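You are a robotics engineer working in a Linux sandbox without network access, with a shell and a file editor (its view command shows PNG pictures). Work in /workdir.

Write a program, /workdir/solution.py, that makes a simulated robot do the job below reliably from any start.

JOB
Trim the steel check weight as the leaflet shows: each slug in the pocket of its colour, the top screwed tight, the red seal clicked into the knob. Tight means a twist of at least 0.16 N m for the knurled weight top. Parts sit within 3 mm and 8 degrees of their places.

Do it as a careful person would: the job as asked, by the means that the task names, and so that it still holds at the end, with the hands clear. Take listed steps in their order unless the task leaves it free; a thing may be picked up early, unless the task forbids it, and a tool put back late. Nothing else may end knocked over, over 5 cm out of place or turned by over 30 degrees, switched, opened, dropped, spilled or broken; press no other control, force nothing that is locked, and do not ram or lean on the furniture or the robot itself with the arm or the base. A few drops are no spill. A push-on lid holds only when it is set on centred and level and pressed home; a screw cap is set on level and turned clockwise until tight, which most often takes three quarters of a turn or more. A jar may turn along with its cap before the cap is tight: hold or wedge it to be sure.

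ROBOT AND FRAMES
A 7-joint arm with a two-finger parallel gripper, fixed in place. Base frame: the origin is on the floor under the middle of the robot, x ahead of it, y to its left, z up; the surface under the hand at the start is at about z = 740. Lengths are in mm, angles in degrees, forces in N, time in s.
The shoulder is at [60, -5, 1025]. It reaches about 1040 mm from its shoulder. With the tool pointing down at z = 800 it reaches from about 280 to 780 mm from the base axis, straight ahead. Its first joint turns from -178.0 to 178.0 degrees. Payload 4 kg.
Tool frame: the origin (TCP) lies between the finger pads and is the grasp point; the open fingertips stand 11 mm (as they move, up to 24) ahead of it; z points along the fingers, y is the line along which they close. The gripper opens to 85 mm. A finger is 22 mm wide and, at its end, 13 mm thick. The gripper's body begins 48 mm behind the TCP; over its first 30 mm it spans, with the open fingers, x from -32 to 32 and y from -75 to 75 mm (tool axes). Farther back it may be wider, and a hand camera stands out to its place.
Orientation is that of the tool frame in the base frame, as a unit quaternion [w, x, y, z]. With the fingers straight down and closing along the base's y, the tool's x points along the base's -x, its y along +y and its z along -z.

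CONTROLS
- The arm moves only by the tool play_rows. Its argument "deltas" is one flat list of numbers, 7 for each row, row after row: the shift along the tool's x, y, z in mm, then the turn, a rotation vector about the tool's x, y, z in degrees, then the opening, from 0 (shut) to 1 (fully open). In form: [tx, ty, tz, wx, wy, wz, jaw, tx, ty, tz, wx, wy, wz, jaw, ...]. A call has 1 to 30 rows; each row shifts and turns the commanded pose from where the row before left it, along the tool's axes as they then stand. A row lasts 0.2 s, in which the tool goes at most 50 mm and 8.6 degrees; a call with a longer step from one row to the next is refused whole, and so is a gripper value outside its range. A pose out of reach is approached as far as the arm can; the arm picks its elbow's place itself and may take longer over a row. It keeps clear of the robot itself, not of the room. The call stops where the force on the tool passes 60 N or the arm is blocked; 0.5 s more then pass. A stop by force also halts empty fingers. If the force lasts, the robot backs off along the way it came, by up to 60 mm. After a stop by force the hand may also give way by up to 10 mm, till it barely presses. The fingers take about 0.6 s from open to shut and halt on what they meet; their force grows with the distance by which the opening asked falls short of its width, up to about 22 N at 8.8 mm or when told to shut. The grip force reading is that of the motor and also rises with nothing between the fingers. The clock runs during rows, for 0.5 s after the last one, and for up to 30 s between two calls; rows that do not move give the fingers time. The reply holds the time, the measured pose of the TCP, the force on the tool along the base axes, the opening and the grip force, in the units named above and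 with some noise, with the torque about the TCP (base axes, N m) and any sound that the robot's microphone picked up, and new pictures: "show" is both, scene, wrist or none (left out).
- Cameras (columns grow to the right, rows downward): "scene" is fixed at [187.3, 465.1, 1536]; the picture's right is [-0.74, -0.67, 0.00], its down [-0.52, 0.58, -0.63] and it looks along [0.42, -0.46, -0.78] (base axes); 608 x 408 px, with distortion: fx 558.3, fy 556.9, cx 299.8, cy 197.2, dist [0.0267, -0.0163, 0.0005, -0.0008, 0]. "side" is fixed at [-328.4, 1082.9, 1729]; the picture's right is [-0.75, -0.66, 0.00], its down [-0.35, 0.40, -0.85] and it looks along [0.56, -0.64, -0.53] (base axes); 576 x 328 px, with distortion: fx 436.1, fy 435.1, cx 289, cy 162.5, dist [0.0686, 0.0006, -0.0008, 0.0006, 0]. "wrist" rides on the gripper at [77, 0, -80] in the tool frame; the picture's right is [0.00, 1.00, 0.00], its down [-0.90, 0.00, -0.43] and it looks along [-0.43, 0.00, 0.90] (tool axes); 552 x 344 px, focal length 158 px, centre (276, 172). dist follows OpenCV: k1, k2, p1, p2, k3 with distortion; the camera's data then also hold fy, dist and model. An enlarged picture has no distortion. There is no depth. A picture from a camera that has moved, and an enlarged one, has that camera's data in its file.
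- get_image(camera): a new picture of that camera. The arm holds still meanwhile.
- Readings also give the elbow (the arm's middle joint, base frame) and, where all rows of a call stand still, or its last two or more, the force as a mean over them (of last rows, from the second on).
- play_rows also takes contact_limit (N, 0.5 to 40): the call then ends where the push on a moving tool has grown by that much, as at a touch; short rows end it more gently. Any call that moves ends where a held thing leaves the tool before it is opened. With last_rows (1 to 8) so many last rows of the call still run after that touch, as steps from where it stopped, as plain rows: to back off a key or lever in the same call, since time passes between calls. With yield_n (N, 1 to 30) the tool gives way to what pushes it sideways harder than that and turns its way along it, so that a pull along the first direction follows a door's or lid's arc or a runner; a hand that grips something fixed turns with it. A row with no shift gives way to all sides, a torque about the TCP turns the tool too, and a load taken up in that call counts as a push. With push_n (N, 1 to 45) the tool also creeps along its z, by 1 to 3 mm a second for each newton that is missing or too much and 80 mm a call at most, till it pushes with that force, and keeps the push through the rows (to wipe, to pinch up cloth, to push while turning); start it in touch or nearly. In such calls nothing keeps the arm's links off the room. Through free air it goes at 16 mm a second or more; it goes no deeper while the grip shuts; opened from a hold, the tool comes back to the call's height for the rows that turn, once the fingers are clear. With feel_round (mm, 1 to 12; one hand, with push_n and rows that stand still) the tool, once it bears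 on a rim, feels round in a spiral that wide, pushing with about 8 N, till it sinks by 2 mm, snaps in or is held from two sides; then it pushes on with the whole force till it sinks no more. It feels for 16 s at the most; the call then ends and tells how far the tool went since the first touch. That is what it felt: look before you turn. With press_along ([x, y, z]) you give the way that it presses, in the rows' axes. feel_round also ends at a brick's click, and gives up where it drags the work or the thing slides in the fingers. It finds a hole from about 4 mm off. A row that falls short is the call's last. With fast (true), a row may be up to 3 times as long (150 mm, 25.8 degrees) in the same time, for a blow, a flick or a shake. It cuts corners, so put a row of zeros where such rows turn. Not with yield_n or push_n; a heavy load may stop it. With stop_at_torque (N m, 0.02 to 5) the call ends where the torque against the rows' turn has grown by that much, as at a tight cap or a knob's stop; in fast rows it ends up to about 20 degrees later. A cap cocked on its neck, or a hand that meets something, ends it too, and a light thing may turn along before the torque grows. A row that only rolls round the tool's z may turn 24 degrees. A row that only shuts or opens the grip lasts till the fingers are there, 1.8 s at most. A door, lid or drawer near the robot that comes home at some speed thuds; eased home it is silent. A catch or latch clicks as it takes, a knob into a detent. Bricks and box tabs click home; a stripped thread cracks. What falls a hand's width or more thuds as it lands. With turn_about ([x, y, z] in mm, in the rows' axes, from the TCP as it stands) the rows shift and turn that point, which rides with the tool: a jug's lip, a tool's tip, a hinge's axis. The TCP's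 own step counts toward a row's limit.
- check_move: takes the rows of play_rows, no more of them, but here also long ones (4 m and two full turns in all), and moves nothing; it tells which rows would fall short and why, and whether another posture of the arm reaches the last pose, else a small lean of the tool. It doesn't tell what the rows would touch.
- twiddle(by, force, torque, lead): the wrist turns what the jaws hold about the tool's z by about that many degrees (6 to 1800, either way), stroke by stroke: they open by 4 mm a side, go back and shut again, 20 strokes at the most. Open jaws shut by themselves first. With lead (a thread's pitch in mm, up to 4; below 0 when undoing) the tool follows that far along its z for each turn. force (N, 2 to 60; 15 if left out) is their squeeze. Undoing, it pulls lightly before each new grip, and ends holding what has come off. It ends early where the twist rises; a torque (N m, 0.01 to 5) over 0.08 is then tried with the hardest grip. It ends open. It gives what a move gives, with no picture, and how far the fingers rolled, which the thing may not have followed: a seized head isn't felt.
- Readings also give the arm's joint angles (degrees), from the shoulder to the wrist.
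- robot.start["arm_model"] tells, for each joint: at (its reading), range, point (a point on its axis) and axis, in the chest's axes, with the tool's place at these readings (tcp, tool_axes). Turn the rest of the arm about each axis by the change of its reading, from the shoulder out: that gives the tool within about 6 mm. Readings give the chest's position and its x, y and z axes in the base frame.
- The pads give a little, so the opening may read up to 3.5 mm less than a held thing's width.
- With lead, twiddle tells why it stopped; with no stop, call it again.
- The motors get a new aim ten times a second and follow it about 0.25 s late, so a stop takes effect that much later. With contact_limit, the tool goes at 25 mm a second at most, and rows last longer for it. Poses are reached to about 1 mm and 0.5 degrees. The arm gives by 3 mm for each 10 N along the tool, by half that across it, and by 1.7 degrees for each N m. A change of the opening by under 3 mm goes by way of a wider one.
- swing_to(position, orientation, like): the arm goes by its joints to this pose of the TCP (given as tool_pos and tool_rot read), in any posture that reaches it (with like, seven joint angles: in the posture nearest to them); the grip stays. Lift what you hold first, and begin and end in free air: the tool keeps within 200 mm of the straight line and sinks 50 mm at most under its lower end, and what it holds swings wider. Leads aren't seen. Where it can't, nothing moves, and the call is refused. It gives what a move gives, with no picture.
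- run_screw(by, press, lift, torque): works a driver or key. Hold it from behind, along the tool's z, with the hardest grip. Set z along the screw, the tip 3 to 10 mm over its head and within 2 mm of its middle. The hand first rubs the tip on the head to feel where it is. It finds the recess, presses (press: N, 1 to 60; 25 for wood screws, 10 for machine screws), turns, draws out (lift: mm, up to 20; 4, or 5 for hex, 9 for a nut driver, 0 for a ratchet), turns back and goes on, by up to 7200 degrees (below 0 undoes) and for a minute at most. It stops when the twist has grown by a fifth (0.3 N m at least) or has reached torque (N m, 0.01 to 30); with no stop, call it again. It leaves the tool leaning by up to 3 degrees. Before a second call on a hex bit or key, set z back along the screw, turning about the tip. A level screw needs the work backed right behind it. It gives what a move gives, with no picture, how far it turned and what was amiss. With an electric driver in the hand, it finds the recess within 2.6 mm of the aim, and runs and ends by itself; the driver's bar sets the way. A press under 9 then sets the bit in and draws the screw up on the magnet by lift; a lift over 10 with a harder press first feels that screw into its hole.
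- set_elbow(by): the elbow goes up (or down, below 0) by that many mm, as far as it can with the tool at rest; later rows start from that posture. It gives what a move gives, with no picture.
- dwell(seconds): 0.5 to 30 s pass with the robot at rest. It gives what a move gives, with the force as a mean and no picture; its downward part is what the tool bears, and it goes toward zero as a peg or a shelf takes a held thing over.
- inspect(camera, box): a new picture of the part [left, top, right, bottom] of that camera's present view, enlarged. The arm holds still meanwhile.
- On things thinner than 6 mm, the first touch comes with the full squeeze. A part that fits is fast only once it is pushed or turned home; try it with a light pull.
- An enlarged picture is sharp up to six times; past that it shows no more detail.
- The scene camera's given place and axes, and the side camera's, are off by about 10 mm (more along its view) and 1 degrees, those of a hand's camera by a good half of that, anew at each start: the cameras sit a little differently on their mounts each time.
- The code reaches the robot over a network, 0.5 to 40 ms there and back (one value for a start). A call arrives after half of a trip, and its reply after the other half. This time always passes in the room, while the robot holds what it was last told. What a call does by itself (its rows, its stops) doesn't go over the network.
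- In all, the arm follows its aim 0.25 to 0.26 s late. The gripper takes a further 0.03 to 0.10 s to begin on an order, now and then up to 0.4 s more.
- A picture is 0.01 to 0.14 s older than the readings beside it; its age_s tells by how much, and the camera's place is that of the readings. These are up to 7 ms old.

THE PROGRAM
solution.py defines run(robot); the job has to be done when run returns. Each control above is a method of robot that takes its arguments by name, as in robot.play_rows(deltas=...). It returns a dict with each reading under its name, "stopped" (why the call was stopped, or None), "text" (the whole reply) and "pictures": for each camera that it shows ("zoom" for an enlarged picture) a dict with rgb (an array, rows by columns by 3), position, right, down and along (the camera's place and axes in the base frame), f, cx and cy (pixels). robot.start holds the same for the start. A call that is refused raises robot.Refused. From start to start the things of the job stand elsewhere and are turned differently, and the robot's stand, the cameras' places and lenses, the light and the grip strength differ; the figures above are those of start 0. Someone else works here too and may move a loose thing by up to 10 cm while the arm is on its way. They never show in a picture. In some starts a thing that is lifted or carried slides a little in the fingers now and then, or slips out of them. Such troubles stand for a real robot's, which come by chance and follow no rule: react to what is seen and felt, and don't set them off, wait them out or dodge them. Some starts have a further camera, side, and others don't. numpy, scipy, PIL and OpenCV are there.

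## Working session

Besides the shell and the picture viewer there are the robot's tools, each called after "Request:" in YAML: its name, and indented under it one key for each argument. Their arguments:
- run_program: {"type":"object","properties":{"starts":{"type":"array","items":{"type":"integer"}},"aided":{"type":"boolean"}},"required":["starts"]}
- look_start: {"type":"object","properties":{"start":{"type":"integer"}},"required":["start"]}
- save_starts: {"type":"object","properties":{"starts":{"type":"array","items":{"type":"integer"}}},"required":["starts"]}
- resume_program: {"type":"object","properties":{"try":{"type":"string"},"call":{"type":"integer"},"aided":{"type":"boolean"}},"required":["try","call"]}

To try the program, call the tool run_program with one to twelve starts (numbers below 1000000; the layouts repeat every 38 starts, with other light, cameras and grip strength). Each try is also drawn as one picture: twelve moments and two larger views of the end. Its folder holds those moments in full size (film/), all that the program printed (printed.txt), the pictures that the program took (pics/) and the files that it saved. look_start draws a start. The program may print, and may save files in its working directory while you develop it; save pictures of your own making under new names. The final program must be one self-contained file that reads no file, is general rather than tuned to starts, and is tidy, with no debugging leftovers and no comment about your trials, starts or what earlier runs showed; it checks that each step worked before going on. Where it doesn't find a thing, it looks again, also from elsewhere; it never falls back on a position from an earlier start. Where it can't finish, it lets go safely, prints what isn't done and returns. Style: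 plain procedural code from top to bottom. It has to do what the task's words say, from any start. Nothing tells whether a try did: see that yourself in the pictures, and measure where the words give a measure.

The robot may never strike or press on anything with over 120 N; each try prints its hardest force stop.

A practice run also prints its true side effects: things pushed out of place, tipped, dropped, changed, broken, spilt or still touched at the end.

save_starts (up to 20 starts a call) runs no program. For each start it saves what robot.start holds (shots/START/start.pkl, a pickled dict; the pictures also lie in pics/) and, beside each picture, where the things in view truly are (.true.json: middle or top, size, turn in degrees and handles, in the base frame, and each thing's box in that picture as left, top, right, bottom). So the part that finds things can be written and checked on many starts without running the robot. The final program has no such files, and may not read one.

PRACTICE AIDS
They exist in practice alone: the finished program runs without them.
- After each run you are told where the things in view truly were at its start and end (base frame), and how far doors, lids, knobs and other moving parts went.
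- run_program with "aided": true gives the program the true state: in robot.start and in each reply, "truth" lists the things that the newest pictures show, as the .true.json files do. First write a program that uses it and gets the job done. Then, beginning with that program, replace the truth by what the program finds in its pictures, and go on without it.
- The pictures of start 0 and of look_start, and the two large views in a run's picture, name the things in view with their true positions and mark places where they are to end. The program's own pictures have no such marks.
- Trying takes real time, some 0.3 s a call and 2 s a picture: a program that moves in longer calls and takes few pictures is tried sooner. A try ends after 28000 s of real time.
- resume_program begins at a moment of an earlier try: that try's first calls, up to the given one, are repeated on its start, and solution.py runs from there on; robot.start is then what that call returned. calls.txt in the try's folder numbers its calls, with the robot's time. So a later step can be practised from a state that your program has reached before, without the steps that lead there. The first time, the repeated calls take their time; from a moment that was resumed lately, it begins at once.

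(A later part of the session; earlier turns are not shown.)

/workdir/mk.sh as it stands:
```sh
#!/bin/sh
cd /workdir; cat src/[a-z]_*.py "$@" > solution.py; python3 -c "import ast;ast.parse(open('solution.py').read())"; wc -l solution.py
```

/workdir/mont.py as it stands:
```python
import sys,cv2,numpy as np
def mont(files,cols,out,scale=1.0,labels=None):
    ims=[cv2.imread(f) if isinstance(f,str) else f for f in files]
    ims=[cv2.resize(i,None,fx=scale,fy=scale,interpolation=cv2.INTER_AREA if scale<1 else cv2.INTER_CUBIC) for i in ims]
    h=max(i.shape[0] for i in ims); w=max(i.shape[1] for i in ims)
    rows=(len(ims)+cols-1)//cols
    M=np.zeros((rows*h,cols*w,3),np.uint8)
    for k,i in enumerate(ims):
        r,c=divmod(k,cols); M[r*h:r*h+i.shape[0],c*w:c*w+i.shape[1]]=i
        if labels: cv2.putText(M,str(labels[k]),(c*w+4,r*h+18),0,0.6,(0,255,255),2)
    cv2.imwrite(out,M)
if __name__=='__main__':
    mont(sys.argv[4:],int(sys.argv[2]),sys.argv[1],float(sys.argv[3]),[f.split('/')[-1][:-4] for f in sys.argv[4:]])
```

```bash
cd /workdir && cat src/g_job.py
```

```text
# ---------------------------------------------------------------- picking up and setting down

def righting_lean(axis):
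    """The lean at which a part stands upright that has this axis in the tool's axes; 180 if there is none."""
    return 180.0 if abs(axis[1]) > 0.5 else np.degrees(np.arctan2(axis[0], -axis[2]))


def mouth_of(name):
    """The middle of the opening that a part goes into, or onto."""
    if name in SLUG_RADIUS:
        return bench["pockets"][name]
    return bench["parts"]["body"]["foot"] + UP * (BODY_HEIGHT if name == "top" else KNOB_HEIGHT)


def least_lean(name):
    """How far the hand has to lean to bring a part over its seat."""
    point = mouth_of(name) + UP * (length_of(name) + 45)
    return next((lean for lean in range(0, 30, 5) if joints_for(hand_pose(point, outward(point), lean))), 30)


def purchase(pose, points, width):
    """How far inside the edges of the finger pads the best covered of these points lies."""
    local = (points - pose[:3]) @ frame(pose)
    return np.minimum(11 - abs(local[:, 0]), tip_reach(width) - local[:, 2]).max()


def grips(part):
    """Ways to take hold of a part, as (effort, pose, width, opening)."""
    name, axis, tilt = part["name"], part["axis"], tilt_of(part)
    start, end, radius = SHAPES[name][0 if name == "top" and tilt else -1]
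    depth, wanted = GRIP_DEPTH[name] / 2, least_lean(name)
    if tilt % 180:
        ways = product(heading_of(axis) + np.arange(0, 360, 90 if tilt == 90 else 180), (0, -15, 15, -30, 30),
                       range(-40, 61, 10))
        along = end - 7
    else:
        ways = product(range(0, 360, 15), (0,), (-40, -30, -20, -10, 0, 5, 10, 15, 20, 30, 40, 50, 60))
        along = start + depth if tilt else end - depth
    core = part["foot"] + np.arange(start + 3, end - 2.5, 1.0)[:, None] * axis
    disc = middle_of(part) + (SHAPES[name][0][2] - 3) * CIRCLE @ basis(part)
    for heading, skew, lean in ways:
        square = frame([0, 0, 0, heading, lean])
        endwise = abs(square[:, 1] @ axis) > 0.5
        if endwise and skew:
            continue
        width = length_of(name) if endwise else 2 * radius
        hold = middle_of(part) if endwise else part["foot"] + along * axis
        righting = righting_lean(square.T @ axis)
        regrips = (not -42 < righting < 62) + (not -132 < righting < 152)  # by way of lying, of being moved
        effort = (0.25 * min(abs(righting - wanted), 60) + 12 * regrips + 6 * (wanted > 0 and righting < wanted - 1)
                  + 0.3 * abs(skew))
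        centred = backed(hand_pose(hold, heading + skew, lean), tip_reach(width) - depth)
        effort += abs(centred[3] - outward(centred)) / 50
        for aside in (0, -4, 4, -8, 8):
            pose = shifted(centred, aside * frame(centred)[:, 0])
            pose[2] += max(part["floor"] + FLOOR_GAP - lowest(pose, hand_boxes(width)[:1])[0], 0)
            margin = purchase(pose, disc if endwise else core, width)
            for spare in (JAW_PLAY, 5) if margin > 1.5 else ():
                yield (effort + 0.7 * abs(aside) + 2 * (JAW_PLAY - spare) + 6 * max(3.5 - margin, 0), pose,
                       width, min(width + spare + 0.35 * abs(skew), FULL_OPENING))


def choose_grip(part, limit=np.inf, inertia=0.0):
    """The easiest grip that is within reach, has room and costs under a limit, as (cost, pose, width, opening).

    Inertia is the added cost of a grip that the hand does not stand ready for.
    """
    points, own = obstacles(without=part["name"]), surface(part)
    points = points[np.linalg.norm(points - part["foot"], axis=1) < 450]
    either_way = part["name"] in SLUG_RADIUS and tilt_of(part) == 90
    options = [(effort + inertia * min(abs(backed(pose, STANDOFF) - arm["pose"]).max() / 8, 1), pose, *sizes)
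               for effort, pose, *sizes in (*grips(part), *(grips(end_for_end(part)) if either_way else ()))]
    best = None
    for effort, pose, width, opening in sorted(options, key=lambda option: option[0]):
        if effort > limit:
            break
        poses = [pose, backed(pose, 15), backed(pose, STANDOFF), shifted(pose, 15 * UP), shifted(pose, 35 * UP)]
        boxes = hand_boxes(opening)
        if lowest(pose, boxes[1:]).min() < bench["table"] + 10 or any(joints_for(other) is None for other in poses):
            continue
        if any(gap(pose, boxes, cloud) < 1.5 for cloud in (own, points)):
            continue
        room = min(gap(other, boxes, points) for other in poses)
        cost = (effort + max(12 - room, 0) ** 2 / 5 + litter_cost(poses[:2], boxes)
                + 30 * (not in_sight(part, poses[2])) + 40 * (times_failed(pose) + times_failed(poses[2])))
        if room >= 1.5 and cost < limit:
            limit, best = cost, (cost, pose, width, opening)
    return best


def stand_ready(name):
    """Bring the open fingers before a part and see that it stays put; return it and the grip's pose and width."""
    looks = 0
    for _ in range(16):
        part = bench["parts"].get(name) or search(name)
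        viewpoint = new_viewpoint(part)
        if viewpoint is not None:
            travel(viewpoint)
            examine(part)
            looks = 0
            continue
        grip = choose_grip(part, inertia=4.0 * looks)
        if grip is None:
            del bench["parts"][name]
            raise Trouble(f"the fingers have no room or reach for the {label(name)}")
        _, pose, width, opening = grip
        ready = backed(pose, STANDOFF)
        if looks >= 2 and abs(ready - arm["pose"]).max() < 3 and opening <= arm["opening"]:
            return part, pose, width
        arm["opening"] = opening
        if abs(ready - arm["pose"]).max() > 5:
            travel(ready)
        else:
            settle(ready, 1.0)
        looks = looks + 1 if examine(part) else 0
    raise Trouble(f"the {label(name)} did not show steadily at one place")


def pick_up(name):
    """Grip a part, check its width and lift it."""
    part, pose, width = stand_ready(name)
    opening = arm["opening"]
    settle(backed(pose, GRIP_DEPTH[name] + 12), 0.8)
    stopped_short = feel_to(pose, 4) and np.linalg.norm(arm["at"] - pose[:3]) > 3
    overlap = surface(part)[:, 2].max() - lowest(arm["pose"], hand_boxes(opening)[:1])[0]
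    blocked = stopped_short and overlap < 3
    if not blocked:
        set_jaws(0)
    del bench["parts"][name]
    bench["handled"].append(name)
    bench["sightings"] = [other for other in bench["sightings"] if apart(other, part) > 25]
    bench["failed poses"].append(pose)
    told_by_size = name in SLUG_RADIUS and tilt_of(part) and not stopped_short
    if blocked or abs(arm["width"] - width) > (1.3 if told_by_size else 3):
        report = "the fingers met something" if blocked else f"the fingers shut to {arm['width']:.0f} mm"
        let_go(max(opening, arm["width"] + 4 * (not blocked)))
        raise Trouble(f"{report} at the {label(name)}")
    if name in SLUG_RADIUS and part["axis"] @ arm["axes"][:, 2] > 0:
        part = end_for_end(part)
    foot, axis = arm["axes"].T @ (part["foot"] - arm["at"]), arm["axes"].T @ part["axis"]
    axis = unit(axis * ([0, 1, 0] if abs(axis[1]) > 0.7 else [1, 0, 1]))
    foot[1] = -axis[1] * length_of(name) / 2
    arm["held"] = {"name": name, "foot": foot, "axis": axis, "width": arm["width"], "source": (pose, part)}
    arm["heard"] = ""
    move(shifted(arm["pose"], 35 * UP))
    bench["mistaken"].clear()
    bench["failed poses"].clear()


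def in_hand():
    """The held part in the base frame."""
    held = arm["held"]
    return {"name": held["name"], "foot": arm["at"] + arm["axes"] @ held["foot"], "axis": arm["axes"] @ held["axis"]}


def holding_at(foot, heading, lean):
    """The hand pose that puts the held part's foot at a point."""
    pose = hand_pose(foot, heading, lean)
    return shifted(pose, -frame(pose) @ arm["held"]["foot"])


def let_go(opening):
    """Open the fingers this far and draw them back."""
    arm["held"] = None
    set_jaws(opening)
    move(within_reach(backed(arm["pose"], STANDOFF)), step=12)


def free_spots():
    """Places on the table with room all round, the handiest first."""
    cells = bench["cells"]
    room = 4 * cv2.distanceTransform(bench["bare"].astype(np.uint8), cv2.DIST_L2, 5)
    for name, part in bench["parts"].items():
        room = np.minimum(room, np.linalg.norm((cells - middle_of(part))[..., :2], axis=-1) - SHAPES[name][0][2] - 10)
    merit = (np.minimum(room, 75) - 0.15 * abs(np.linalg.norm(cells[..., :2], axis=-1) - 610)
             - 0.08 * np.linalg.norm(cells - arm["at"], axis=-1))
    merit[room < SHAPES[arm["held"]["name"]][0][2] + 20] = -np.inf
    spots = []
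    while len(spots) < 10 and np.isfinite(merit.max()):
        spots.append(cells[np.unravel_index(merit.argmax(), merit.shape)])
        merit[np.linalg.norm(cells - spots[-1], axis=-1) < 55] = -np.inf
    return spots


def set_down():
    """Put the held part on a free spot, so that the next grip is as easy as can be; else put it back."""
    held, points = arm["held"], obstacles()
    name, righting = held["name"], righting_lean(held["axis"])
    boxes = hand_boxes(held["width"] + JAW_PLAY)
    leans = [0.0] if righting == 180 else []
    for tilt in (0, 90, -90, 180) if righting != 180 else ():
        lean = wrap(righting - tilt)
        if abs(lean - np.clip(lean, -40, 60)) < (20 if tilt % 180 else 5):  # it settles by the rest
            leans.append(np.clip(lean, -40, 60))
    options = []
    for (rank, spot), lean in product(enumerate(free_spots()), leans):
        fitting = []
        for turn in range(-150, 151, 30):
            axis = frame(hand_pose(spot, outward(spot) + turn, lean)) @ held["axis"]
            part = resting(name, spot, bench["table"], 90 - 90 * round(axis[2]), heading_of(axis))
            pose = holding_at(part["foot"], outward(spot) + turn, lean)
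            fall = max(bench["table"] - lowest(pose, boxes[:1])[0], 0)  # where the fingers touch first
            pose[2] += fall
            poses = [pose, shifted(pose, 40 * UP), backed(pose, STANDOFF)]
            if lowest(pose, boxes[1:]).min() > bench["table"] + 8 and all(
                    joints_for(other) is not None and gap(other, boxes, points) > 10 for other in poses):
                fitting.append((litter_cost(poses[:1], boxes) + abs(turn) / 60 + rank + fall, pose, part))
        options += fitting if fitting and tilt_of(fitting[0][2]) == 90 else sorted(fitting, key=lambda o: o[0])[:1]
    best = None
    for cost, pose, part in sorted(options, key=lambda option: option[0]):
        limit = best[0] - cost if best else np.inf
        grip = choose_grip(part, limit) if limit > 0.1 * tilt_of(part) else None
        if grip:
            best = cost + grip[0], pose, part
    pose, part = best[1:] if best else held["source"]
    travel(shifted(pose, 40 * UP))
    feel_to(shifted(pose, -8 * UP), 4)
    bench["parts"][name] = part
    let_go(held["width"] + JAW_PLAY)


# ---------------------------------------------------------------- fitting the parts

def choose_approach():
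    """The heading and lean with which the held part goes deepest into its seat, and that depth, or None."""
    held, points = arm["held"], obstacles()
    name, lean, mouth = held["name"], righting_lean(held["axis"]), mouth_of(held["name"])
    if not -33 < lean < (52 if name == "top" else 33):
        return None
    boxes = hand_boxes(held["width"] + 6)
    options = []
    for turn in range(-150, 151, 10):
        pose = holding_at(mouth, outward(mouth) + turn, lean)
        way = [staging(pose), shifted(pose, 20 * UP), pose]
        if any(joints_for(other) is None or gap(other, boxes, points) < 4 for other in way):
            continue
        depth = 0.0
        while depth < SEAT_DEPTH[name] and gap(shifted(pose, -(depth + 0.5) * UP), boxes, points) > 1.0:
            depth += 0.5
        if depth >= (SEAT_DEPTH[name] if name == "top" else 3.5):
            options.append((min(depth, 10) - abs(turn) / 40, pose[3], lean, depth))
    return max(options)[1:] if options else None


def staging(pose):
    """From the pose at a seat's mouth, the one short of it where the camera sees both seat and part."""
    return shifted(pose, 28 * UP - 70 * level(pose[3]))


def check_hold():
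    """See whether the held part has slid or tipped in the fingers, and correct its pose there."""
    held, part = arm["held"], in_hand()
    name, hinge = held["name"], arm["axes"][:, 1]
    head = part["foot"] + part["axis"] * length_of(name)
    if name == "top":
        picture = close_up(head, 24)
        hole = find_knob_hole(picture, head, 9)
        if hole is None:
            raise Trouble("the top does not hang straight in the fingers")
        ray = hole - picture["eye"]
        seen = dict(part, foot=part["foot"] + UP * ray[2] * ((head - hole)[:2] @ ray[:2]) / (ray[:2] @ ray[:2]))
    else:
        picture = with_clues(close_up(middle_of(part), 30), part)
        pivot = head - part["axis"] * GRIP_DEPTH[name] / 2

        def slid(values):
            turn = turned(hinge * 2 * values[1:].sum())
            return dict(part, foot=pivot + turn @ (part["foot"] - pivot) - UP * values[0], axis=turn @ part["axis"])

        seen = best_fit(picture, slid, [1.5] if name == "seal" else [1.5, 1.5], 0.05)
        evidence, area = agreement(picture, seen)
        if evidence < 0.35 * area:
            raise Trouble(f"the {label(name)} does not show in the fingers as it was gripped")
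        if evidence < agreement(picture, part)[0] + 0.04 * area:
            return
    held.update(foot=arm["axes"].T @ (seen["foot"] - arm["at"]), axis=arm["axes"].T @ seen["axis"])


def see_mouth(name):
    """Measure where the seat of a part is now."""
    mouth = mouth_of(name)
    if name == "top":
        return mouth
    picture = close_up(mouth, 26)
    seen = find_knob_hole(picture, mouth, 6) if name == "seal" else fit_ring(picture, name, mouth)
    if seen is None:
        raise Trouble(f"the seat of the {label(name)} does not show where it was")
    return seen


def insert():
    """Set the held part into its seat and let it go; return False if the grip does not allow that."""
    name = arm["held"]["name"]
    enough = 4.0 if name == "top" else 3.0
    for _ in range(4):
        approach = choose_approach()
        if approach is None:
            return False
        travel(staging(holding_at(mouth_of(name), *approach[:2])))
        check_hold()
        mouth, approach = see_mouth(name), choose_approach()
        if approach is None:
            return False
        heading, lean, depth = approach
        pose = holding_at(mouth, heading, lean)
        if abs(heading - arm["pose"][3]) > 1:
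            travel(staging(pose))
        move(shifted(pose, 20 * UP))
        settle(shifted(pose, 5 * UP), 0.6)
        feel_to(shifted(pose, -(depth + (3 if name == "top" else 0)) * UP), 10)
        if mouth[2] - in_hand()["foot"][2] < enough:
            play([arm["pose"]] * 2, push_n=8, feel_round=4, press_along=[float(value) for value in -arm["aim"][2]])
        if mouth[2] - in_hand()["foot"][2] > enough:
            let_go(arm["held"]["width"] + (12 if name == "top" else 6))
            return True
        move(shifted(pose, 20 * UP), step=10)
        move(staging(pose))
    raise Trouble(f"the {label(name)} would not go into its seat")


def press(point, force):
    """Press down near a point with the shut fingertips; return the height of what they met."""
    poses = [backed(hand_pose(point, outward(point), lean), tip_reach(0)) for lean in (0, 3, 6, 10)]
    pose = next((pose for pose in poses if joints_for(shifted(pose, 12 * UP)) is not None), poses[-1])
    arm["opening"] = 0.0
    travel(within_reach(shifted(pose, 30 * UP)))
    settle(shifted(pose, 10 * UP), 1.0)
    feel_to(shifted(pose, -(6 + 0.4 * force) * UP), force)
    height = arm["at"][2] - (pose[2] - point[2])
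    move(within_reach(shifted(pose, 35 * UP)), step=12)
    return height


def seated(name, proud=0.0):
    """A part in its seat, this much higher than when it is home."""
    return upright(name, mouth_of(name) + (proud - (TOP_HOME_DEPTH if name == "top" else SEAT_DEPTH[name])) * UP)


def proud_by(name):
    """Look at the seat of a part; return how much higher than home it stands there, or None if it is not there."""
    home = seated(name)
    head = home["foot"] + length_of(name) * UP
    travel(within_reach(hand_pose(head - 15 * level(outward(head)) + 65 * UP, outward(head), 0)))
    picture = with_clues(close_up(head, 32))
    if name == "top":
        hole = find_knob_hole(picture, head, 12)
        slugs = [outlines(dict(seated(slug), hidden=SEAT_DEPTH[slug])) for slug in SLUG_RADIUS]
        paint = np.max([tints(picture["rgb"])[slug] for slug in SLUG_RADIUS], 0)
        if hole is None or np.mean(paint[shown(picture, slugs) > 0.5] > 0.25) > 0.2:
            return None
        ray = hole - picture["eye"]
        proud = ray[2] * ((head - hole)[:2] @ ray[:2]) / (ray[:2] @ ray[:2])
        return proud if abs(np.cross(unit(ray * [1, 1, 0]), head - hole)[2]) < 4 and proud < 11 else None
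    evidence, area, proud = max((*agreement(picture, dict(seated(name, proud), hidden=SEAT_DEPTH[name] - proud)), proud)
                                for proud in np.arange(-2, SEAT_DEPTH[name] + 0.1, 0.5))
    return proud if evidence > 0.5 * area else None


def seat_slug(name, proud):
    """Make sure that a slug is down at the bottom of its pocket."""
    for _ in range(3):
        if proud is not None and proud > 2:
            press(seated(name, proud)["foot"] + length_of(name) * UP, 6)
            proud = proud_by(name)
    if proud is None or proud > 2:
        raise Trouble(f"the {label(name)} does not go down in its pocket")


def tighten():
    """Turn on in small steps till the twist rises sharply; return the highest clockwise twist measured."""
    twists = [0.0]
    while len(twists) <= 48 and twists[-1] < FIRM_TWIST:
        play([arm["pose"] - [0, 0, 0, 1.0 if twists[-1] < 0.1 else 0.5, 0]])
        twists.append(np.mean([note(arm["robot"].dwell(seconds=0.5))["moment"][2] for _ in range(3)]))
    return max(twists)


def screw_top(proud):
    """Turn the top clockwise by its knob, stroke by stroke, till the measured twist shows it tight."""
    width, turns = 2 * SHAPES["top"][-1][2], 0.0
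    for stroke in range(8):
        knob = mouth_of("seal") + max(min(proud, 5) - turns * THREAD_PITCH, 0) * UP
        pose = hand_pose(knob + (tip_reach(width) - GRIP_DEPTH["top"]) * UP, outward(knob) + 150, 0)
        arm["opening"] = width + 14
        if stroke == 0:
            travel(within_reach(shifted(pose, 40 * UP)))
            settle(within_reach(shifted(pose, 17 * UP)), 1.0)
            if feel_to(pose, 4):
                raise Trouble("the fingers met something beside the knob")
        else:
            move(pose, turn=20)
        settle(pose, 0.5)
        set_jaws(0)
        if abs(arm["width"] - width) > 3:
            raise Trouble(f"the fingers shut to {arm['width']:.0f} mm at the knob")
        end = np.array([*arm["pose"][:3], pose[3] - 285, 0])
        stopped = play(between(arm["pose"], end, 25, 10), push_n=4, stop_at_torque=SAFE_TWIST)
        turns += (pose[3] - arm["pose"][3]) / 360
        twist = tighten() if stopped else 0.0
        if twist > SAFE_TWIST:
            let_go(width + 14)
            return twist, turns
        set_jaws(width + 14)
    raise Trouble("the top turns on without getting tight")


def seat_top(proud):
    """Screw the top on and check by touch that it has gone all the way down."""
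    twist, turns = screw_top(proud)
    knob = mouth_of("seal")
    height = press(knob, 4)
    if abs(height - knob[2]) > 2.5:
        raise Trouble(f"after {turns:.1f} turns the top is tight {height - knob[2]:.1f} mm off its place")
    print(f"The top was screwed on by {turns:.1f} turns, to {twist:.2f} N m.")


def seat_seal():
    """Press the seal into the knob till it clicks."""
    head = seated("seal")["foot"] + length_of("seal") * UP
    for force in (18, 26, 36):
        press(head, force)
        if "snap" in arm["heard"] or "click" in arm["heard"]:
            return
    raise Trouble("no click of the seal was heard")


def bring(name):
    """Set a part into its seat, putting it down for a new grip where that is needed."""
    for _ in range(6):
        pick_up(name)
        if insert():
            return
        set_down()
    raise Trouble(f"no suitable grip on the {label(name)} was found")


def make_safe():
    """Put down what the hand holds, open it and draw it back."""
    if arm["held"]:
        try:
            set_down()
        except Trouble as trouble:
            print("While putting it down:", trouble)
    if arm["held"]:
        drop = lowest(arm["pose"], hand_boxes(arm["width"], arm["held"])).min() - bench["table"]
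        feel_to(shifted(arm["pose"], -(drop + 5) * UP), 4)
        let_go(arm["width"] + JAW_PLAY)
    if arm["opening"] == 0:
        set_jaws(arm["width"] + JAW_PLAY)
    raise_elbow()


def fit(name):
    """Bring a part to its seat and fasten it there; after a mishap, look first whether it is there already."""
    for attempt in range(20):
        try:
            proud = proud_by(name) if attempt else None
            if proud is None:
                bring(name)
                proud = proud_by(name)
            if proud is None:
                raise Trouble(f"the {label(name)} does not show in its seat")
            bench["parts"][name] = seated(name, proud)
            if name == "top":
                seat_top(proud)
            elif name == "seal":
                seat_seal()
            else:
                seat_slug(name, proud)
            bench["parts"][name] = seated(name)
            bench["fitted"].append(name)
            return
        except Trouble as trouble:
            print(f"Trying the {label(name)} again:", trouble)
            make_safe()
    raise Trouble(f"the {label(name)} could not be fitted")


def run(robot):
    arm.clear()
    bench.clear()
    arm.update(robot=robot, opening=FULL_OPENING, held=None, heard="")
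    bench.update(parts={}, fitted=["body"], leaflets=[], sightings=[], mistaken=[], handled=[])
    bench["failed poses"] = []
    note(robot.start)
    learn_arm(robot.start)
    learn_camera(robot.start)
    try:
        find_body()
        for name in LOOSE:
            fit(name)
        print("Done: the slugs are in their pockets, the top is tight and the seal has clicked in.")
    except Trouble as trouble:
        print("Stopped:", trouble)
        print("Not done:", ", ".join(label(name) for name in LOOSE if name not in bench["fitted"]))
    try:
        raise_hand()
    except Trouble as trouble:
        print("The hand could not be raised:", trouble)
```

```bash
cd /workdir && cat dev/trace.py dev/drop.py dev/lib.py dev/ed.py summ2.py; ls runs | tail -20
```

```text
# ======== dev tracing
import builtins, time as _time, pickle, traceback
_log=open('log.txt','w')
np.set_printoptions(precision=1,suppress=True,linewidth=200)
def log(*a):
    builtins.print('[%5.1f c%d]'%(arm['reply']['clock'] if 'reply' in arm else 0,_S['calls']),*a,file=_log); _log.flush()
def print(*a):
    log('>>',*a); builtins.print(*a)
FULL={n:n+' tipped slug' for n in SLUG_RADIUS}; FULL.update(top='knurled weight top',seal='red seal',body='check weight body')
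_S=dict(calls=0,truth={},data=[])
class Spy:
    def __init__(s,r): s.r=r; s.start=r.start; s.Refused=r.Refused
    def __getattr__(s,k):
        f=getattr(s.r,k)
        def g(**a):
            _S['calls']+=1
            rep=f(**a)
            if rep.get('truth') and k=='inspect': _S['truth']={t['name']:t for t in rep['truth']}; _S.setdefault('all',{}).update(_S['truth'])
            if rep.get('stopped') or rep.get('heard'): log('   stop:',(rep.get('stopped') or '')[11:50],rep.get('heard'),rep['tool_pos'],rep['wrist_force'],rep['moment'])
            if k=='play_rows' and not rep.get('stopped') and 'push_n' not in a and np.linalg.norm(np.array(rep['tool_pos'])-arm['pose'][:3])>12: log('   SHORT',rep['text'][:400].replace('\n',' '),rep['joint angles'],'wanted',arm['pose'])
            if k=='set_elbow': log('   joints',k,rep['joint angles'],arm['pose'])
            if k=='dwell': _S.setdefault('tw',[]).append(rep['moment'][2])
            if a.get('feel_round'): log('   feel_round:',rep['tool_pos'])
            return rep
        return g
def vs(p):
    t=_S['truth'].get(FULL[p['name']])
    s='%s mid %s ax %s q %.2f n%d'%(p['name'],middle_of(p),np.round(p['axis'],2).tolist(),p.get('likeness',0),len(p.get('eyes',())))
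    return s+(' err %s tilt %s'%(middle_of(p)-t['centre'],t['tilt']) if t else '')
def _wrap(name,after):
    f=globals()[name]
    def g(*a,**k):
        t=_time.process_time(); r=f(*a,**k); after(a,r,_time.process_time()-t); return r
    globals()[name]=g
def _keep(kind,pic,**k):
    _S['data'].append(dict(kind=kind,pic={k:(cv2.imencode('.jpg',v,[1,97,cv2.IMWRITE_JPEG_SAMPLING_FACTOR,cv2.IMWRITE_JPEG_SAMPLING_FACTOR_444])[1] if k=='rgb' else v) for k,v in pic.items() if k in('rgb','eye','axes','f','cx','cy')},truth=_S['truth'],
        arm={k:v for k,v in arm.items() if k not in('robot','reply')},bench=pickle.loads(pickle.dumps({k:v for k,v in bench.items() if k not in('cells','bare','littered')})),calls=_S['calls'],**k))
_wrap('calibrate',lambda a,r,t:log('calib',np.round(arm['mount'],2).tolist(),np.mean(list(r.values()),0),np.round(arm['balance'],2).tolist()))
_wrap('find_leaflets',lambda a,r,t:log('leaflets',[c.mean(0) for c in r],'green %.3f'%bench['green']))
_wrap('with_clues',lambda a,r,t:_keep('clues',a[0],expected=a[1] if len(a)>1 else None,maps={k:np.packbits(bench[k]) for k in ('bare','littered') if k in bench}))
_wrap('recognise',lambda a,r,t:[log('  see',vs(p)) for p in r.values()]+[log('  cpu %.1f'%t) if t>3 else 0])
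_wrap('pick_up',lambda a,r,t:log('picked',a[0],arm['pose'],'held',arm['held']['foot'],'w',arm['width'],'cpu %.1f'%t))
_wrap('choose_approach',lambda a,r,t:log('  approach',None if r is None else np.array(r)))
_wrap('check_hold',lambda a,r,t:log('  hold',arm['held']['foot'],'%.1f'%righting_lean(arm['held']['axis']),vs(in_hand())))
_wrap('see_mouth',lambda a,r,t:log('  mouth',np.round(r-mouth_of(a[0]),2).tolist()))
_wrap('feel_to',lambda a,r,t:log('  feel',r,arm['at']-a[0][:3],*(['foot',in_hand()['foot']-mouth_of(arm['held']['name'])] if arm['held'] else [])))
_wrap('set_down',lambda a,r,t:log('set down',arm['pose'],'cpu %.1f'%t))
_wrap('proud_by',lambda a,r,t:log('  proud',a[0],r))
_wrap('press',lambda a,r,t:log('  press',a[1],'%.1f'%(r-a[0][2]),arm['heard']))
_wrap('tighten',lambda a,r,t:log('  twist %.3f'%r,np.round(np.reshape(_S['tw'][-(len(_S['tw'])//3*3):],(-1,3)).mean(1)*100).astype(int).tolist()[-22:]))
_wrap('route',lambda a,r,t:log('  NO ROUTE',arm['pose'],a[0]) if r is None else None)
_ms=make_safe
def make_safe():
    _ms()
    pickle.dump(({k:v for k,v in arm.items() if k not in('robot','reply')},dict(bench)),open('state_%d.pkl'%_S['calls'],'wb'))
_run=run
def run(robot):
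    try: _run(Spy(robot))
    except Exception: log(traceback.format_exc()); builtins.print('CRASH')
    log('end'); pickle.dump((_S['data'],dict(bench)),open('log.pkl','wb'))

# ======== dev: drop parts on purpose
_PLAN={'red':'onto rack','green':'onto knob','blue':'onto cross','yellow':'onto rack','seal':'onto pan'}
_pu=pick_up; _dropped=set()
def pick_up(name):
    _pu(name)
    mode=_PLAN.get(name)
    if not mode or name in _dropped: return
    _dropped.add(name)
    rng=np.random.default_rng(int(abs(arm['at']).sum()*1000))
    p=arm['pose'].copy(); body=bench['parts']['body']['foot']
    if mode=='tilt':
        spot=free_spots()[0]
        for _ in range(50):
            goal=hand_pose(spot+UP*rng.uniform(75,120),outward(spot)+rng.uniform(-90,90),rng.uniform(45,80))
            if joints_for(goal) is not None and route(goal) is not None: break
        travel(goal)
    elif mode=='carry':
        goal=staging(holding_at(mouth_of(name),outward(body),0)); s=rng.uniform(0.2,1)
        goal=p+(goal-p)*[s,s,s**.5,s,s]; goal[4]+=rng.uniform(0,15)
        if route(goal) is not None: travel(goal)
    elif mode=='body':
        goal=holding_at(body+UP*(mouth_of(name)[2]-body[2]+rng.uniform(14,30))+level(rng.uniform(0,360))*rng.uniform(5,30),outward(body),rng.uniform(0,15))
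        travel(shifted(goal,20*UP)); move(goal)
    elif mode.startswith('onto'):
        what,reach,h={'rack':('slug holder',(20,100),15),'pan':('round pan',(45,45),3),'cross':('pan carrier',(35,35),8),'knob':('knurled weight top',(6,6),56),'shoulder':('knurled weight top',(28,28),30)}[mode[5:]]
        t=_S['all'].get(what)
        if t is None: log('no',what); return
        a=t['yaw']+(90 if t['size'][1]>t['size'][0] else 0)
        for _ in range(100):
            c=np.array([*t['centre'][:2],bench['table']+h])+level(a)*rng.uniform(-1,1)*reach[1]*(0.9 if mode!='onto shoulder' else 0)+level(a+90)*rng.uniform(-1,1)*reach[0]*(0.7 if mode!='onto shoulder' else 0)
            if mode=='onto shoulder': c+=level(rng.uniform(0,360))*27
            goal=holding_at(c+UP*rng.uniform(8,16),outward(c)+rng.uniform(-90,90),rng.uniform(10,40))
            if joints_for(goal) is not None and route(shifted(goal,25*UP)) is not None and gap(goal,hand_boxes(arm['width']+25),obstacles())>3: break
        else: log('no way onto',what); return
        travel(shifted(goal,25*UP)); feel_to(goal,4)
    arm['held']=None; set_jaws(arm['width']+25); arm['robot'].dwell(seconds=1.0)
    log('DROPPED',name,mode,arm['pose']); move(backed(arm['pose'],40))
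    raise Trouble('dropped on purpose')
import glob,pickle,sys,os
import numpy as np, cv2
os.chdir('/workdir')
for f in sorted(glob.glob('/workdir/src/[a-z]_*.py')): exec(compile(open(f).read(),f,'exec'),globals())
sys.path.insert(0,'/workdir')
from mont import mont
from dev.vis import load
np.set_printoptions(precision=2,suppress=True,linewidth=200)
FULL={n:n+' tipped slug' for n in SLUG_RADIUS}; FULL.update(top='knurled weight top',seal='red seal')
def bgr(a): return np.clip(a,0,255).astype(np.uint8)[...,::-1].copy()
def gains_of(folder,centre):
    px=[]
    for f in sorted(glob.glob(folder+'/pics/*zoom.png'))[6:12]:
        p=calibrated(load(f)); px.append(sample(p,p['rgb'],plane_grid(centre,4,1)).reshape(-1,3))
    px=np.concatenate(px); px=px[px.max(1)<240]
    return np.median(px.mean(1,keepdims=True)/px,0)
arm['balance']=np.ones(3)

def entries(run):
    D,B=pickle.load(open('runs/%s/log.pkl'%run,'rb')); return D
def use(d):
    arm.clear(); arm.update(d['arm']); bench.clear(); bench.update(pickle.loads(pickle.dumps(d['bench']))); bench.setdefault('handled',['top']); p=d['pic']; return p if p['rgb'].ndim==3 else dict(p,rgb=cv2.imdecode(p['rgb'],1))
def grid_of(ims,cols,out,size=(480,300)):
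    ims=[cv2.resize(i if i.ndim==3 else cv2.cvtColor(i,cv2.COLOR_GRAY2BGR),size) for i in ims]
    while len(ims)%cols: ims.append(ims[0]*0)
    cv2.imwrite(out,np.vstack([np.hstack(ims[i:i+cols]) for i in range(0,len(ims),cols)]))
def show(layer): return np.clip(layer*100+128,0,255).astype(np.uint8)
def draw(p,part,im,col=(0,255,255)):
    for c in outlines(part): cv2.polylines(im,[cv2.convexHull(np.int32(project(p,c)))],True,col,1)
    return im
def use_all(run,calls):
    D,B=pickle.load(open('runs/%s/log.pkl'%run,'rb')); d=[d for d in D if d['calls']<=calls][-1]; p=use(d)
    bench.update(cells=B['cells'],bare=B['bare'],littered=B['littered']); bench.setdefault('failed poses',[])
    for k,v in d.get('maps',{}).items(): bench[k]=np.unpackbits(v)[:B['bare'].size].reshape(B['bare'].shape).astype(bool)
    return d,p
def sub(f,a,b):
    f='/workdir/src/'+[n for n in __import__('os').listdir('/workdir/src') if n[0]==f][0] if len(f)==1 else f
    s=open(f).read(); assert s.count(a)==1,(f,a,s.count(a)); open(f,'w').write(s.replace(a,b))
def cut(f,start,end,new):
    f='/workdir/src/'+[n for n in __import__('os').listdir('/workdir/src') if n[0]==f][0] if len(f)==1 else f
    s=open(f).read(); assert s.count(start)==1,(start,s.count(start)); a=s.index(start); b=s.index(end,a+1) if end else len(s)
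    open(f,'w').write(s[:a]+new+s[b:])
import sys,re,glob
for d in sorted(glob.glob('runs/%s_start*'%sys.argv[1]),key=lambda d:int(d.split('start')[1])):
    L=open(d+'/log.txt').read().split('\n')
    print('==',d,L[-2][:16])
    pat=sys.argv[2] if len(sys.argv)>2 else r'>>|feel True.*foot|NO ROUTE|set down|Traceback|Error|thud|twist|press'
    out=[l[:150] for l in L if re.search(pat,l)]
    print('\n'.join(out[:int(sys.argv[3]) if len(sys.argv)>3 else 14]))
027_start24
027_start27
027_start28
027_start31
028_start20
028_start21
028_start22
028_start28
028_start29
028_start31
028_start32
028_start33
028_start34
028_start35
028_start36
028_start37
029_start21
029_start24
029_start33
029_start5
```

```bash
cd /workdir && cp -r src src_c5 && sed -i "s/^_PLAN=.*/_PLAN={'red':'onto knob','green':'onto knob','blue':'onto shoulder','yellow':'onto knob','seal':'onto pan'}/" dev/drop.py && ./mk.sh dev/trace.py dev/drop.py
```

```text
1605 solution.py
```

Request:
run_program:
  starts: [24,21,29,5]
  aided: true

```text
start 24: the program ran to its end; ended at 819 s after 588 calls; force stops 0; side effects: none; picture: runs/030_start24/film.png
truly, at the start (base frame, mm): red tipped slug middle [535.0, 225.0, 754.0], turned -9.0 degrees; blue tipped slug middle [397.0, 372.0, 754.0], turned 17.0 degrees; green tipped slug middle [438.0, 97.0, 754.0], turned 60.0 degrees; yellow tipped slug middle [488.0, 244.0, 754.0], turned -129.0 degrees; knurled weight top middle [497.0, 13.0, 768.0], turned -154.0 degrees; red seal middle [510.0, -61.0, 748.0], turned 105.0 degrees; pan carrier middle [475.0, 505.0, 748.0], turned -85.0 degrees; slug holder middle [545.0, 290.0, 747.0], turned -90.0 degrees; check weight body middle [535.0, 140.0, 788.0], turned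 -90.0 degrees
truly, at the end (base frame, mm): red tipped slug middle [548.0, 152.0, 834.0], turned -47.0 degrees; blue tipped slug middle [548.0, 127.0, 834.0], turned 73.0 degrees; green tipped slug middle [522.0, 128.0, 834.0], turned 132.0 degrees; yellow tipped slug middle [522.0, 153.0, 834.0], turned -7.0 degrees; knurled weight top middle [535.0, 140.0, 852.0], turned -137.0 degrees; red seal middle [535.0, 140.0, 882.0], turned -129.0 degrees; check weight body middle [535.0, 140.0, 788.0], turned -90.0 degrees; check weight leaflet middle [777.0, 81.0, 873.0], turned -89.0 degrees; slug holder middle [545.0, 290.0, 747.0], turned -90.0 degrees
Trying the red slug again: dropped on purpose
Trying the green slug again: dropped on purpose
Trying the blue slug again: dropped on purpose
Trying the yellow slug again: dropped on purpose
The top was screwed on by 3.0 turns, to 0.36 N m.
Trying the seal again: dropped on purpose
Trying the seal again: no clear way for the hand was found
Done: the slugs are in their pockets, the top is tight and the seal has clicked in.

start 21: the program ran to its end; ended at 1065 s after 1331 calls; force stops 0; side effects: none; picture: runs/030_start21/film.png
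truly, at the start (base frame, mm): red tipped slug middle [545.0, 351.0, 754.0], turned -107.0 degrees; blue tipped slug middle [631.0, 291.0, 754.0], turned -7.0 degrees; green tipped slug middle [720.0, 185.0, 754.0], turned -71.0 degrees; yellow tipped slug middle [627.0, 180.0, 754.0], turned 152.0 degrees; knurled weight top middle [638.0, -122.0, 768.0], turned 99.0 degrees; red seal middle [664.0, 39.0, 748.0], turned 11.0 degrees; slug holder middle [595.0, 240.0, 747.0], turned -90.0 degrees; check weight body middle [585.0, 90.0, 788.0], turned -90.0 degrees; pan carrier middle [525.0, 455.0, 748.0], turned -85.0 degrees; round pan middle [690.0, 445.0, 753.0], turned 0.0 degrees
truly, at the end (base frame, mm): red tipped slug middle [598.0, 103.0, 834.0], turned 176.0 degrees; blue tipped slug middle [616.0, -139.0, 777.0], turned -166.0 degrees; green tipped slug middle [572.0, 78.0, 834.0], turned -2.0 degrees; yellow tipped slug middle [627.0, 180.0, 754.0], turned 152.0 degrees; knurled weight top middle [638.0, -122.0, 768.0], turned 99.0 degrees; red seal middle [664.0, 39.0, 748.0], turned 11.0 degrees; check weight body middle [585.0, 90.0, 788.0], turned -90.0 degrees; slug holder middle [595.0, 240.0, 747.0], turned -90.0 degrees; check weight leaflet middle [865.0, 79.0, 873.0], turned -90.0 degrees
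Trying the red slug again: dropped on purpose
Trying the green slug again: dropped on purpose
Trying the blue slug again: dropped on purpose
Trying the blue slug again: the blue slug was not found
Trying the blue slug again: the blue slug was not found
Trying the blue slug again: the blue slug was not found
Trying the blue slug again: the blue slug was not found
Trying the blue slug again: the blue slug was not found
Trying the blue slug again: the blue slug was not found
Trying the blue slug again: the blue slug was not found
Trying the blue slug again: the blue slug was not found
Trying the blue slug again: the blue slug was not found
Trying the blue slug again: the blue slug was not found
Trying the blue slug again: the blue slug was not found
Trying the blue slug again: the blue slug was not found
Trying the blue slug again: the blue slug was not found
Trying the blue slug again: the blue slug was not found
Trying the blue slug again: the blue slug was not found
Trying the blue slug again: the blue slug was not found
Trying the blue slug again: the blue slug was not found
Trying the blue slug again: the blue slug was not found
Trying the blue slug again: the blue slug was not found
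Stopped: the blue slug could not be fitted
Not done: blue slug, yellow slug, top, seal

start 29: the program ran to its end; ended at 2115 s after 2258 calls; force stops 0; side effects: none; picture: runs/030_start29/film.png
truly, at the start (base frame, mm): red tipped slug middle [143.0, -581.0, 754.0], turned 114.0 degrees; blue tipped slug middle [-86.0, -687.0, 754.0], turned -138.0 degrees; green tipped slug middle [237.0, -554.0, 754.0], turned 39.0 degrees; yellow tipped slug middle [117.0, -826.0, 754.0], turned 162.0 degrees; knurled weight top middle [0.0, -653.0, 768.0], turned 174.0 degrees; red seal middle [223.0, -707.0, 748.0], turned -123.0 degrees; red plug middle [-370.0, -315.0, 747.0], turned 0.0 degrees
truly, at the end (base frame, mm): red tipped slug middle [153.0, -698.0, 834.0], turned 82.0 degrees; blue tipped slug middle [128.0, -698.0, 834.0], turned 161.0 degrees; green tipped slug middle [128.0, -672.0, 834.0], turned 67.0 degrees; yellow tipped slug middle [152.0, -673.0, 834.0], turned -151.0 degrees; knurled weight top middle [140.0, -685.0, 852.0], turned 176.0 degrees; red seal middle [237.0, -715.0, 748.0], turned -114.0 degrees; check weight body middle [140.0, -685.0, 788.0], turned 180.0 degrees; slug holder middle [290.0, -695.0, 747.0], turned 180.0 degrees; check weight leaflet middle [123.0, -970.0, 873.0], turned 178.0 degrees; pan carrier middle [505.0, -625.0, 748.0], turned -175.0 degrees; round pan middle [495.0, -790.0, 753.0], turned -90.0 degrees
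Trying the red slug again: the fingers shut to 0 mm at the red slug
Trying the red slug again: the red slug has left the fingers
Trying the red slug again: dropped on purpose
Trying the green slug again: dropped on purpose
Trying the blue slug again: dropped on purpose
Trying the blue slug again: the blue slug was not found
Trying the blue slug again: the blue slug was not found
Trying the blue slug again: the blue slug was not found
Trying the blue slug again: the blue slug was not found
Trying the blue slug again: the blue slug has left the fingers
Trying the blue slug again: the blue slug has left the fingers
Trying the blue slug again: the blue slug has left the fingers
Trying the yellow slug again: dropped on purpose
Trying the yellow slug again: the yellow slug was not found
Trying the yellow slug again: the yellow slug was not found
Trying the yellow slug again: the yellow slug was not found
Trying the yellow slug again: the yellow slug was not found
Trying the yellow slug again: the yellow slug was not found
The top was screwed on by 3.0 turns, to 0.34 N m.
Trying the seal again: the seal has left the fingers
Trying the seal again: no clear way for the hand was found
Trying the seal again: no clear way for the hand was found
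Trying the seal again: no clear way for the hand was found
Trying the seal again: no clear way for the hand was found
Trying the seal again: no clear way for the hand was found
Trying the seal again: no clear way for the hand was found
Trying the seal again: no clear way for the hand was found
Trying the seal again: no clear way for the hand was found
Trying the seal again: no clear way for the hand was found
Trying the seal again: no clear way for the hand was found
Trying the seal again: no clear way for the hand was found
Trying the seal again: no clear way for the hand was found
Trying the seal again: no clear way for the hand was found
Trying the seal again: no clear way for the hand was found
Trying the seal again: no clear way for the hand was found
Trying the seal again: no clear way for the hand was found
Trying the seal again: no clear way for the hand was found
Trying the seal again: no clear way for the hand was found
Trying the seal again: no clear way for the hand was found
Stopped: the seal could not be fitted
Not done: seal

start 5: the program ran to its end; ended at 1264 s after 1179 calls; force stops 0; side effects: none; picture: runs/030_start5/film.png
truly, at the start (base frame, mm): red tipped slug middle [433.0, 529.0, 754.0], turned 105.0 degrees; blue tipped slug middle [592.0, 393.0, 754.0], turned 61.0 degrees; green tipped slug middle [317.0, 384.0, 754.0], turned -144.0 degrees; yellow tipped slug middle [470.0, 569.0, 754.0], turned 50.0 degrees; knurled weight top middle [590.0, 473.0, 768.0], turned 174.0 degrees; red seal middle [320.0, 466.0, 748.0], turned -17.0 degrees; check weight body middle [410.0, 435.0, 788.0], turned 0.0 degrees
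truly, at the end (base frame, mm): red tipped slug middle [397.0, 448.0, 834.0], turned 114.0 degrees; blue tipped slug middle [422.0, 447.0, 834.0], turned 134.0 degrees; green tipped slug middle [423.0, 423.0, 834.0], turned -73.0 degrees; yellow tipped slug middle [397.0, 423.0, 834.0], turned 77.0 degrees; knurled weight top middle [410.0, 435.0, 852.0], turned 179.0 degrees; red seal middle [410.0, 435.0, 882.0], turned -67.0 degrees; check weight body middle [410.0, 435.0, 788.0], turned -1.0 degrees; slug holder middle [260.0, 445.0, 747.0], turned 0.0 degrees; check weight leaflet middle [391.0, 703.0, 873.0], turned -1.0 degrees
Trying the red slug again: dropped on purpose
Trying the green slug again: dropped on purpose
Trying the blue slug again: dropped on purpose
Trying the blue slug again: the blue slug was not found
Trying the blue slug again: the blue slug was not found
Trying the yellow slug again: dropped on purpose
Trying the yellow slug again: the fingers shut to 0 mm at the yellow slug
Trying the yellow slug again: the yellow slug was not found
The top was screwed on by 3.0 turns, to 0.38 N m.
Trying the seal again: dropped on purpose
Done: the slugs are in their pockets, the top is tight and the seal has clicked in.
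```

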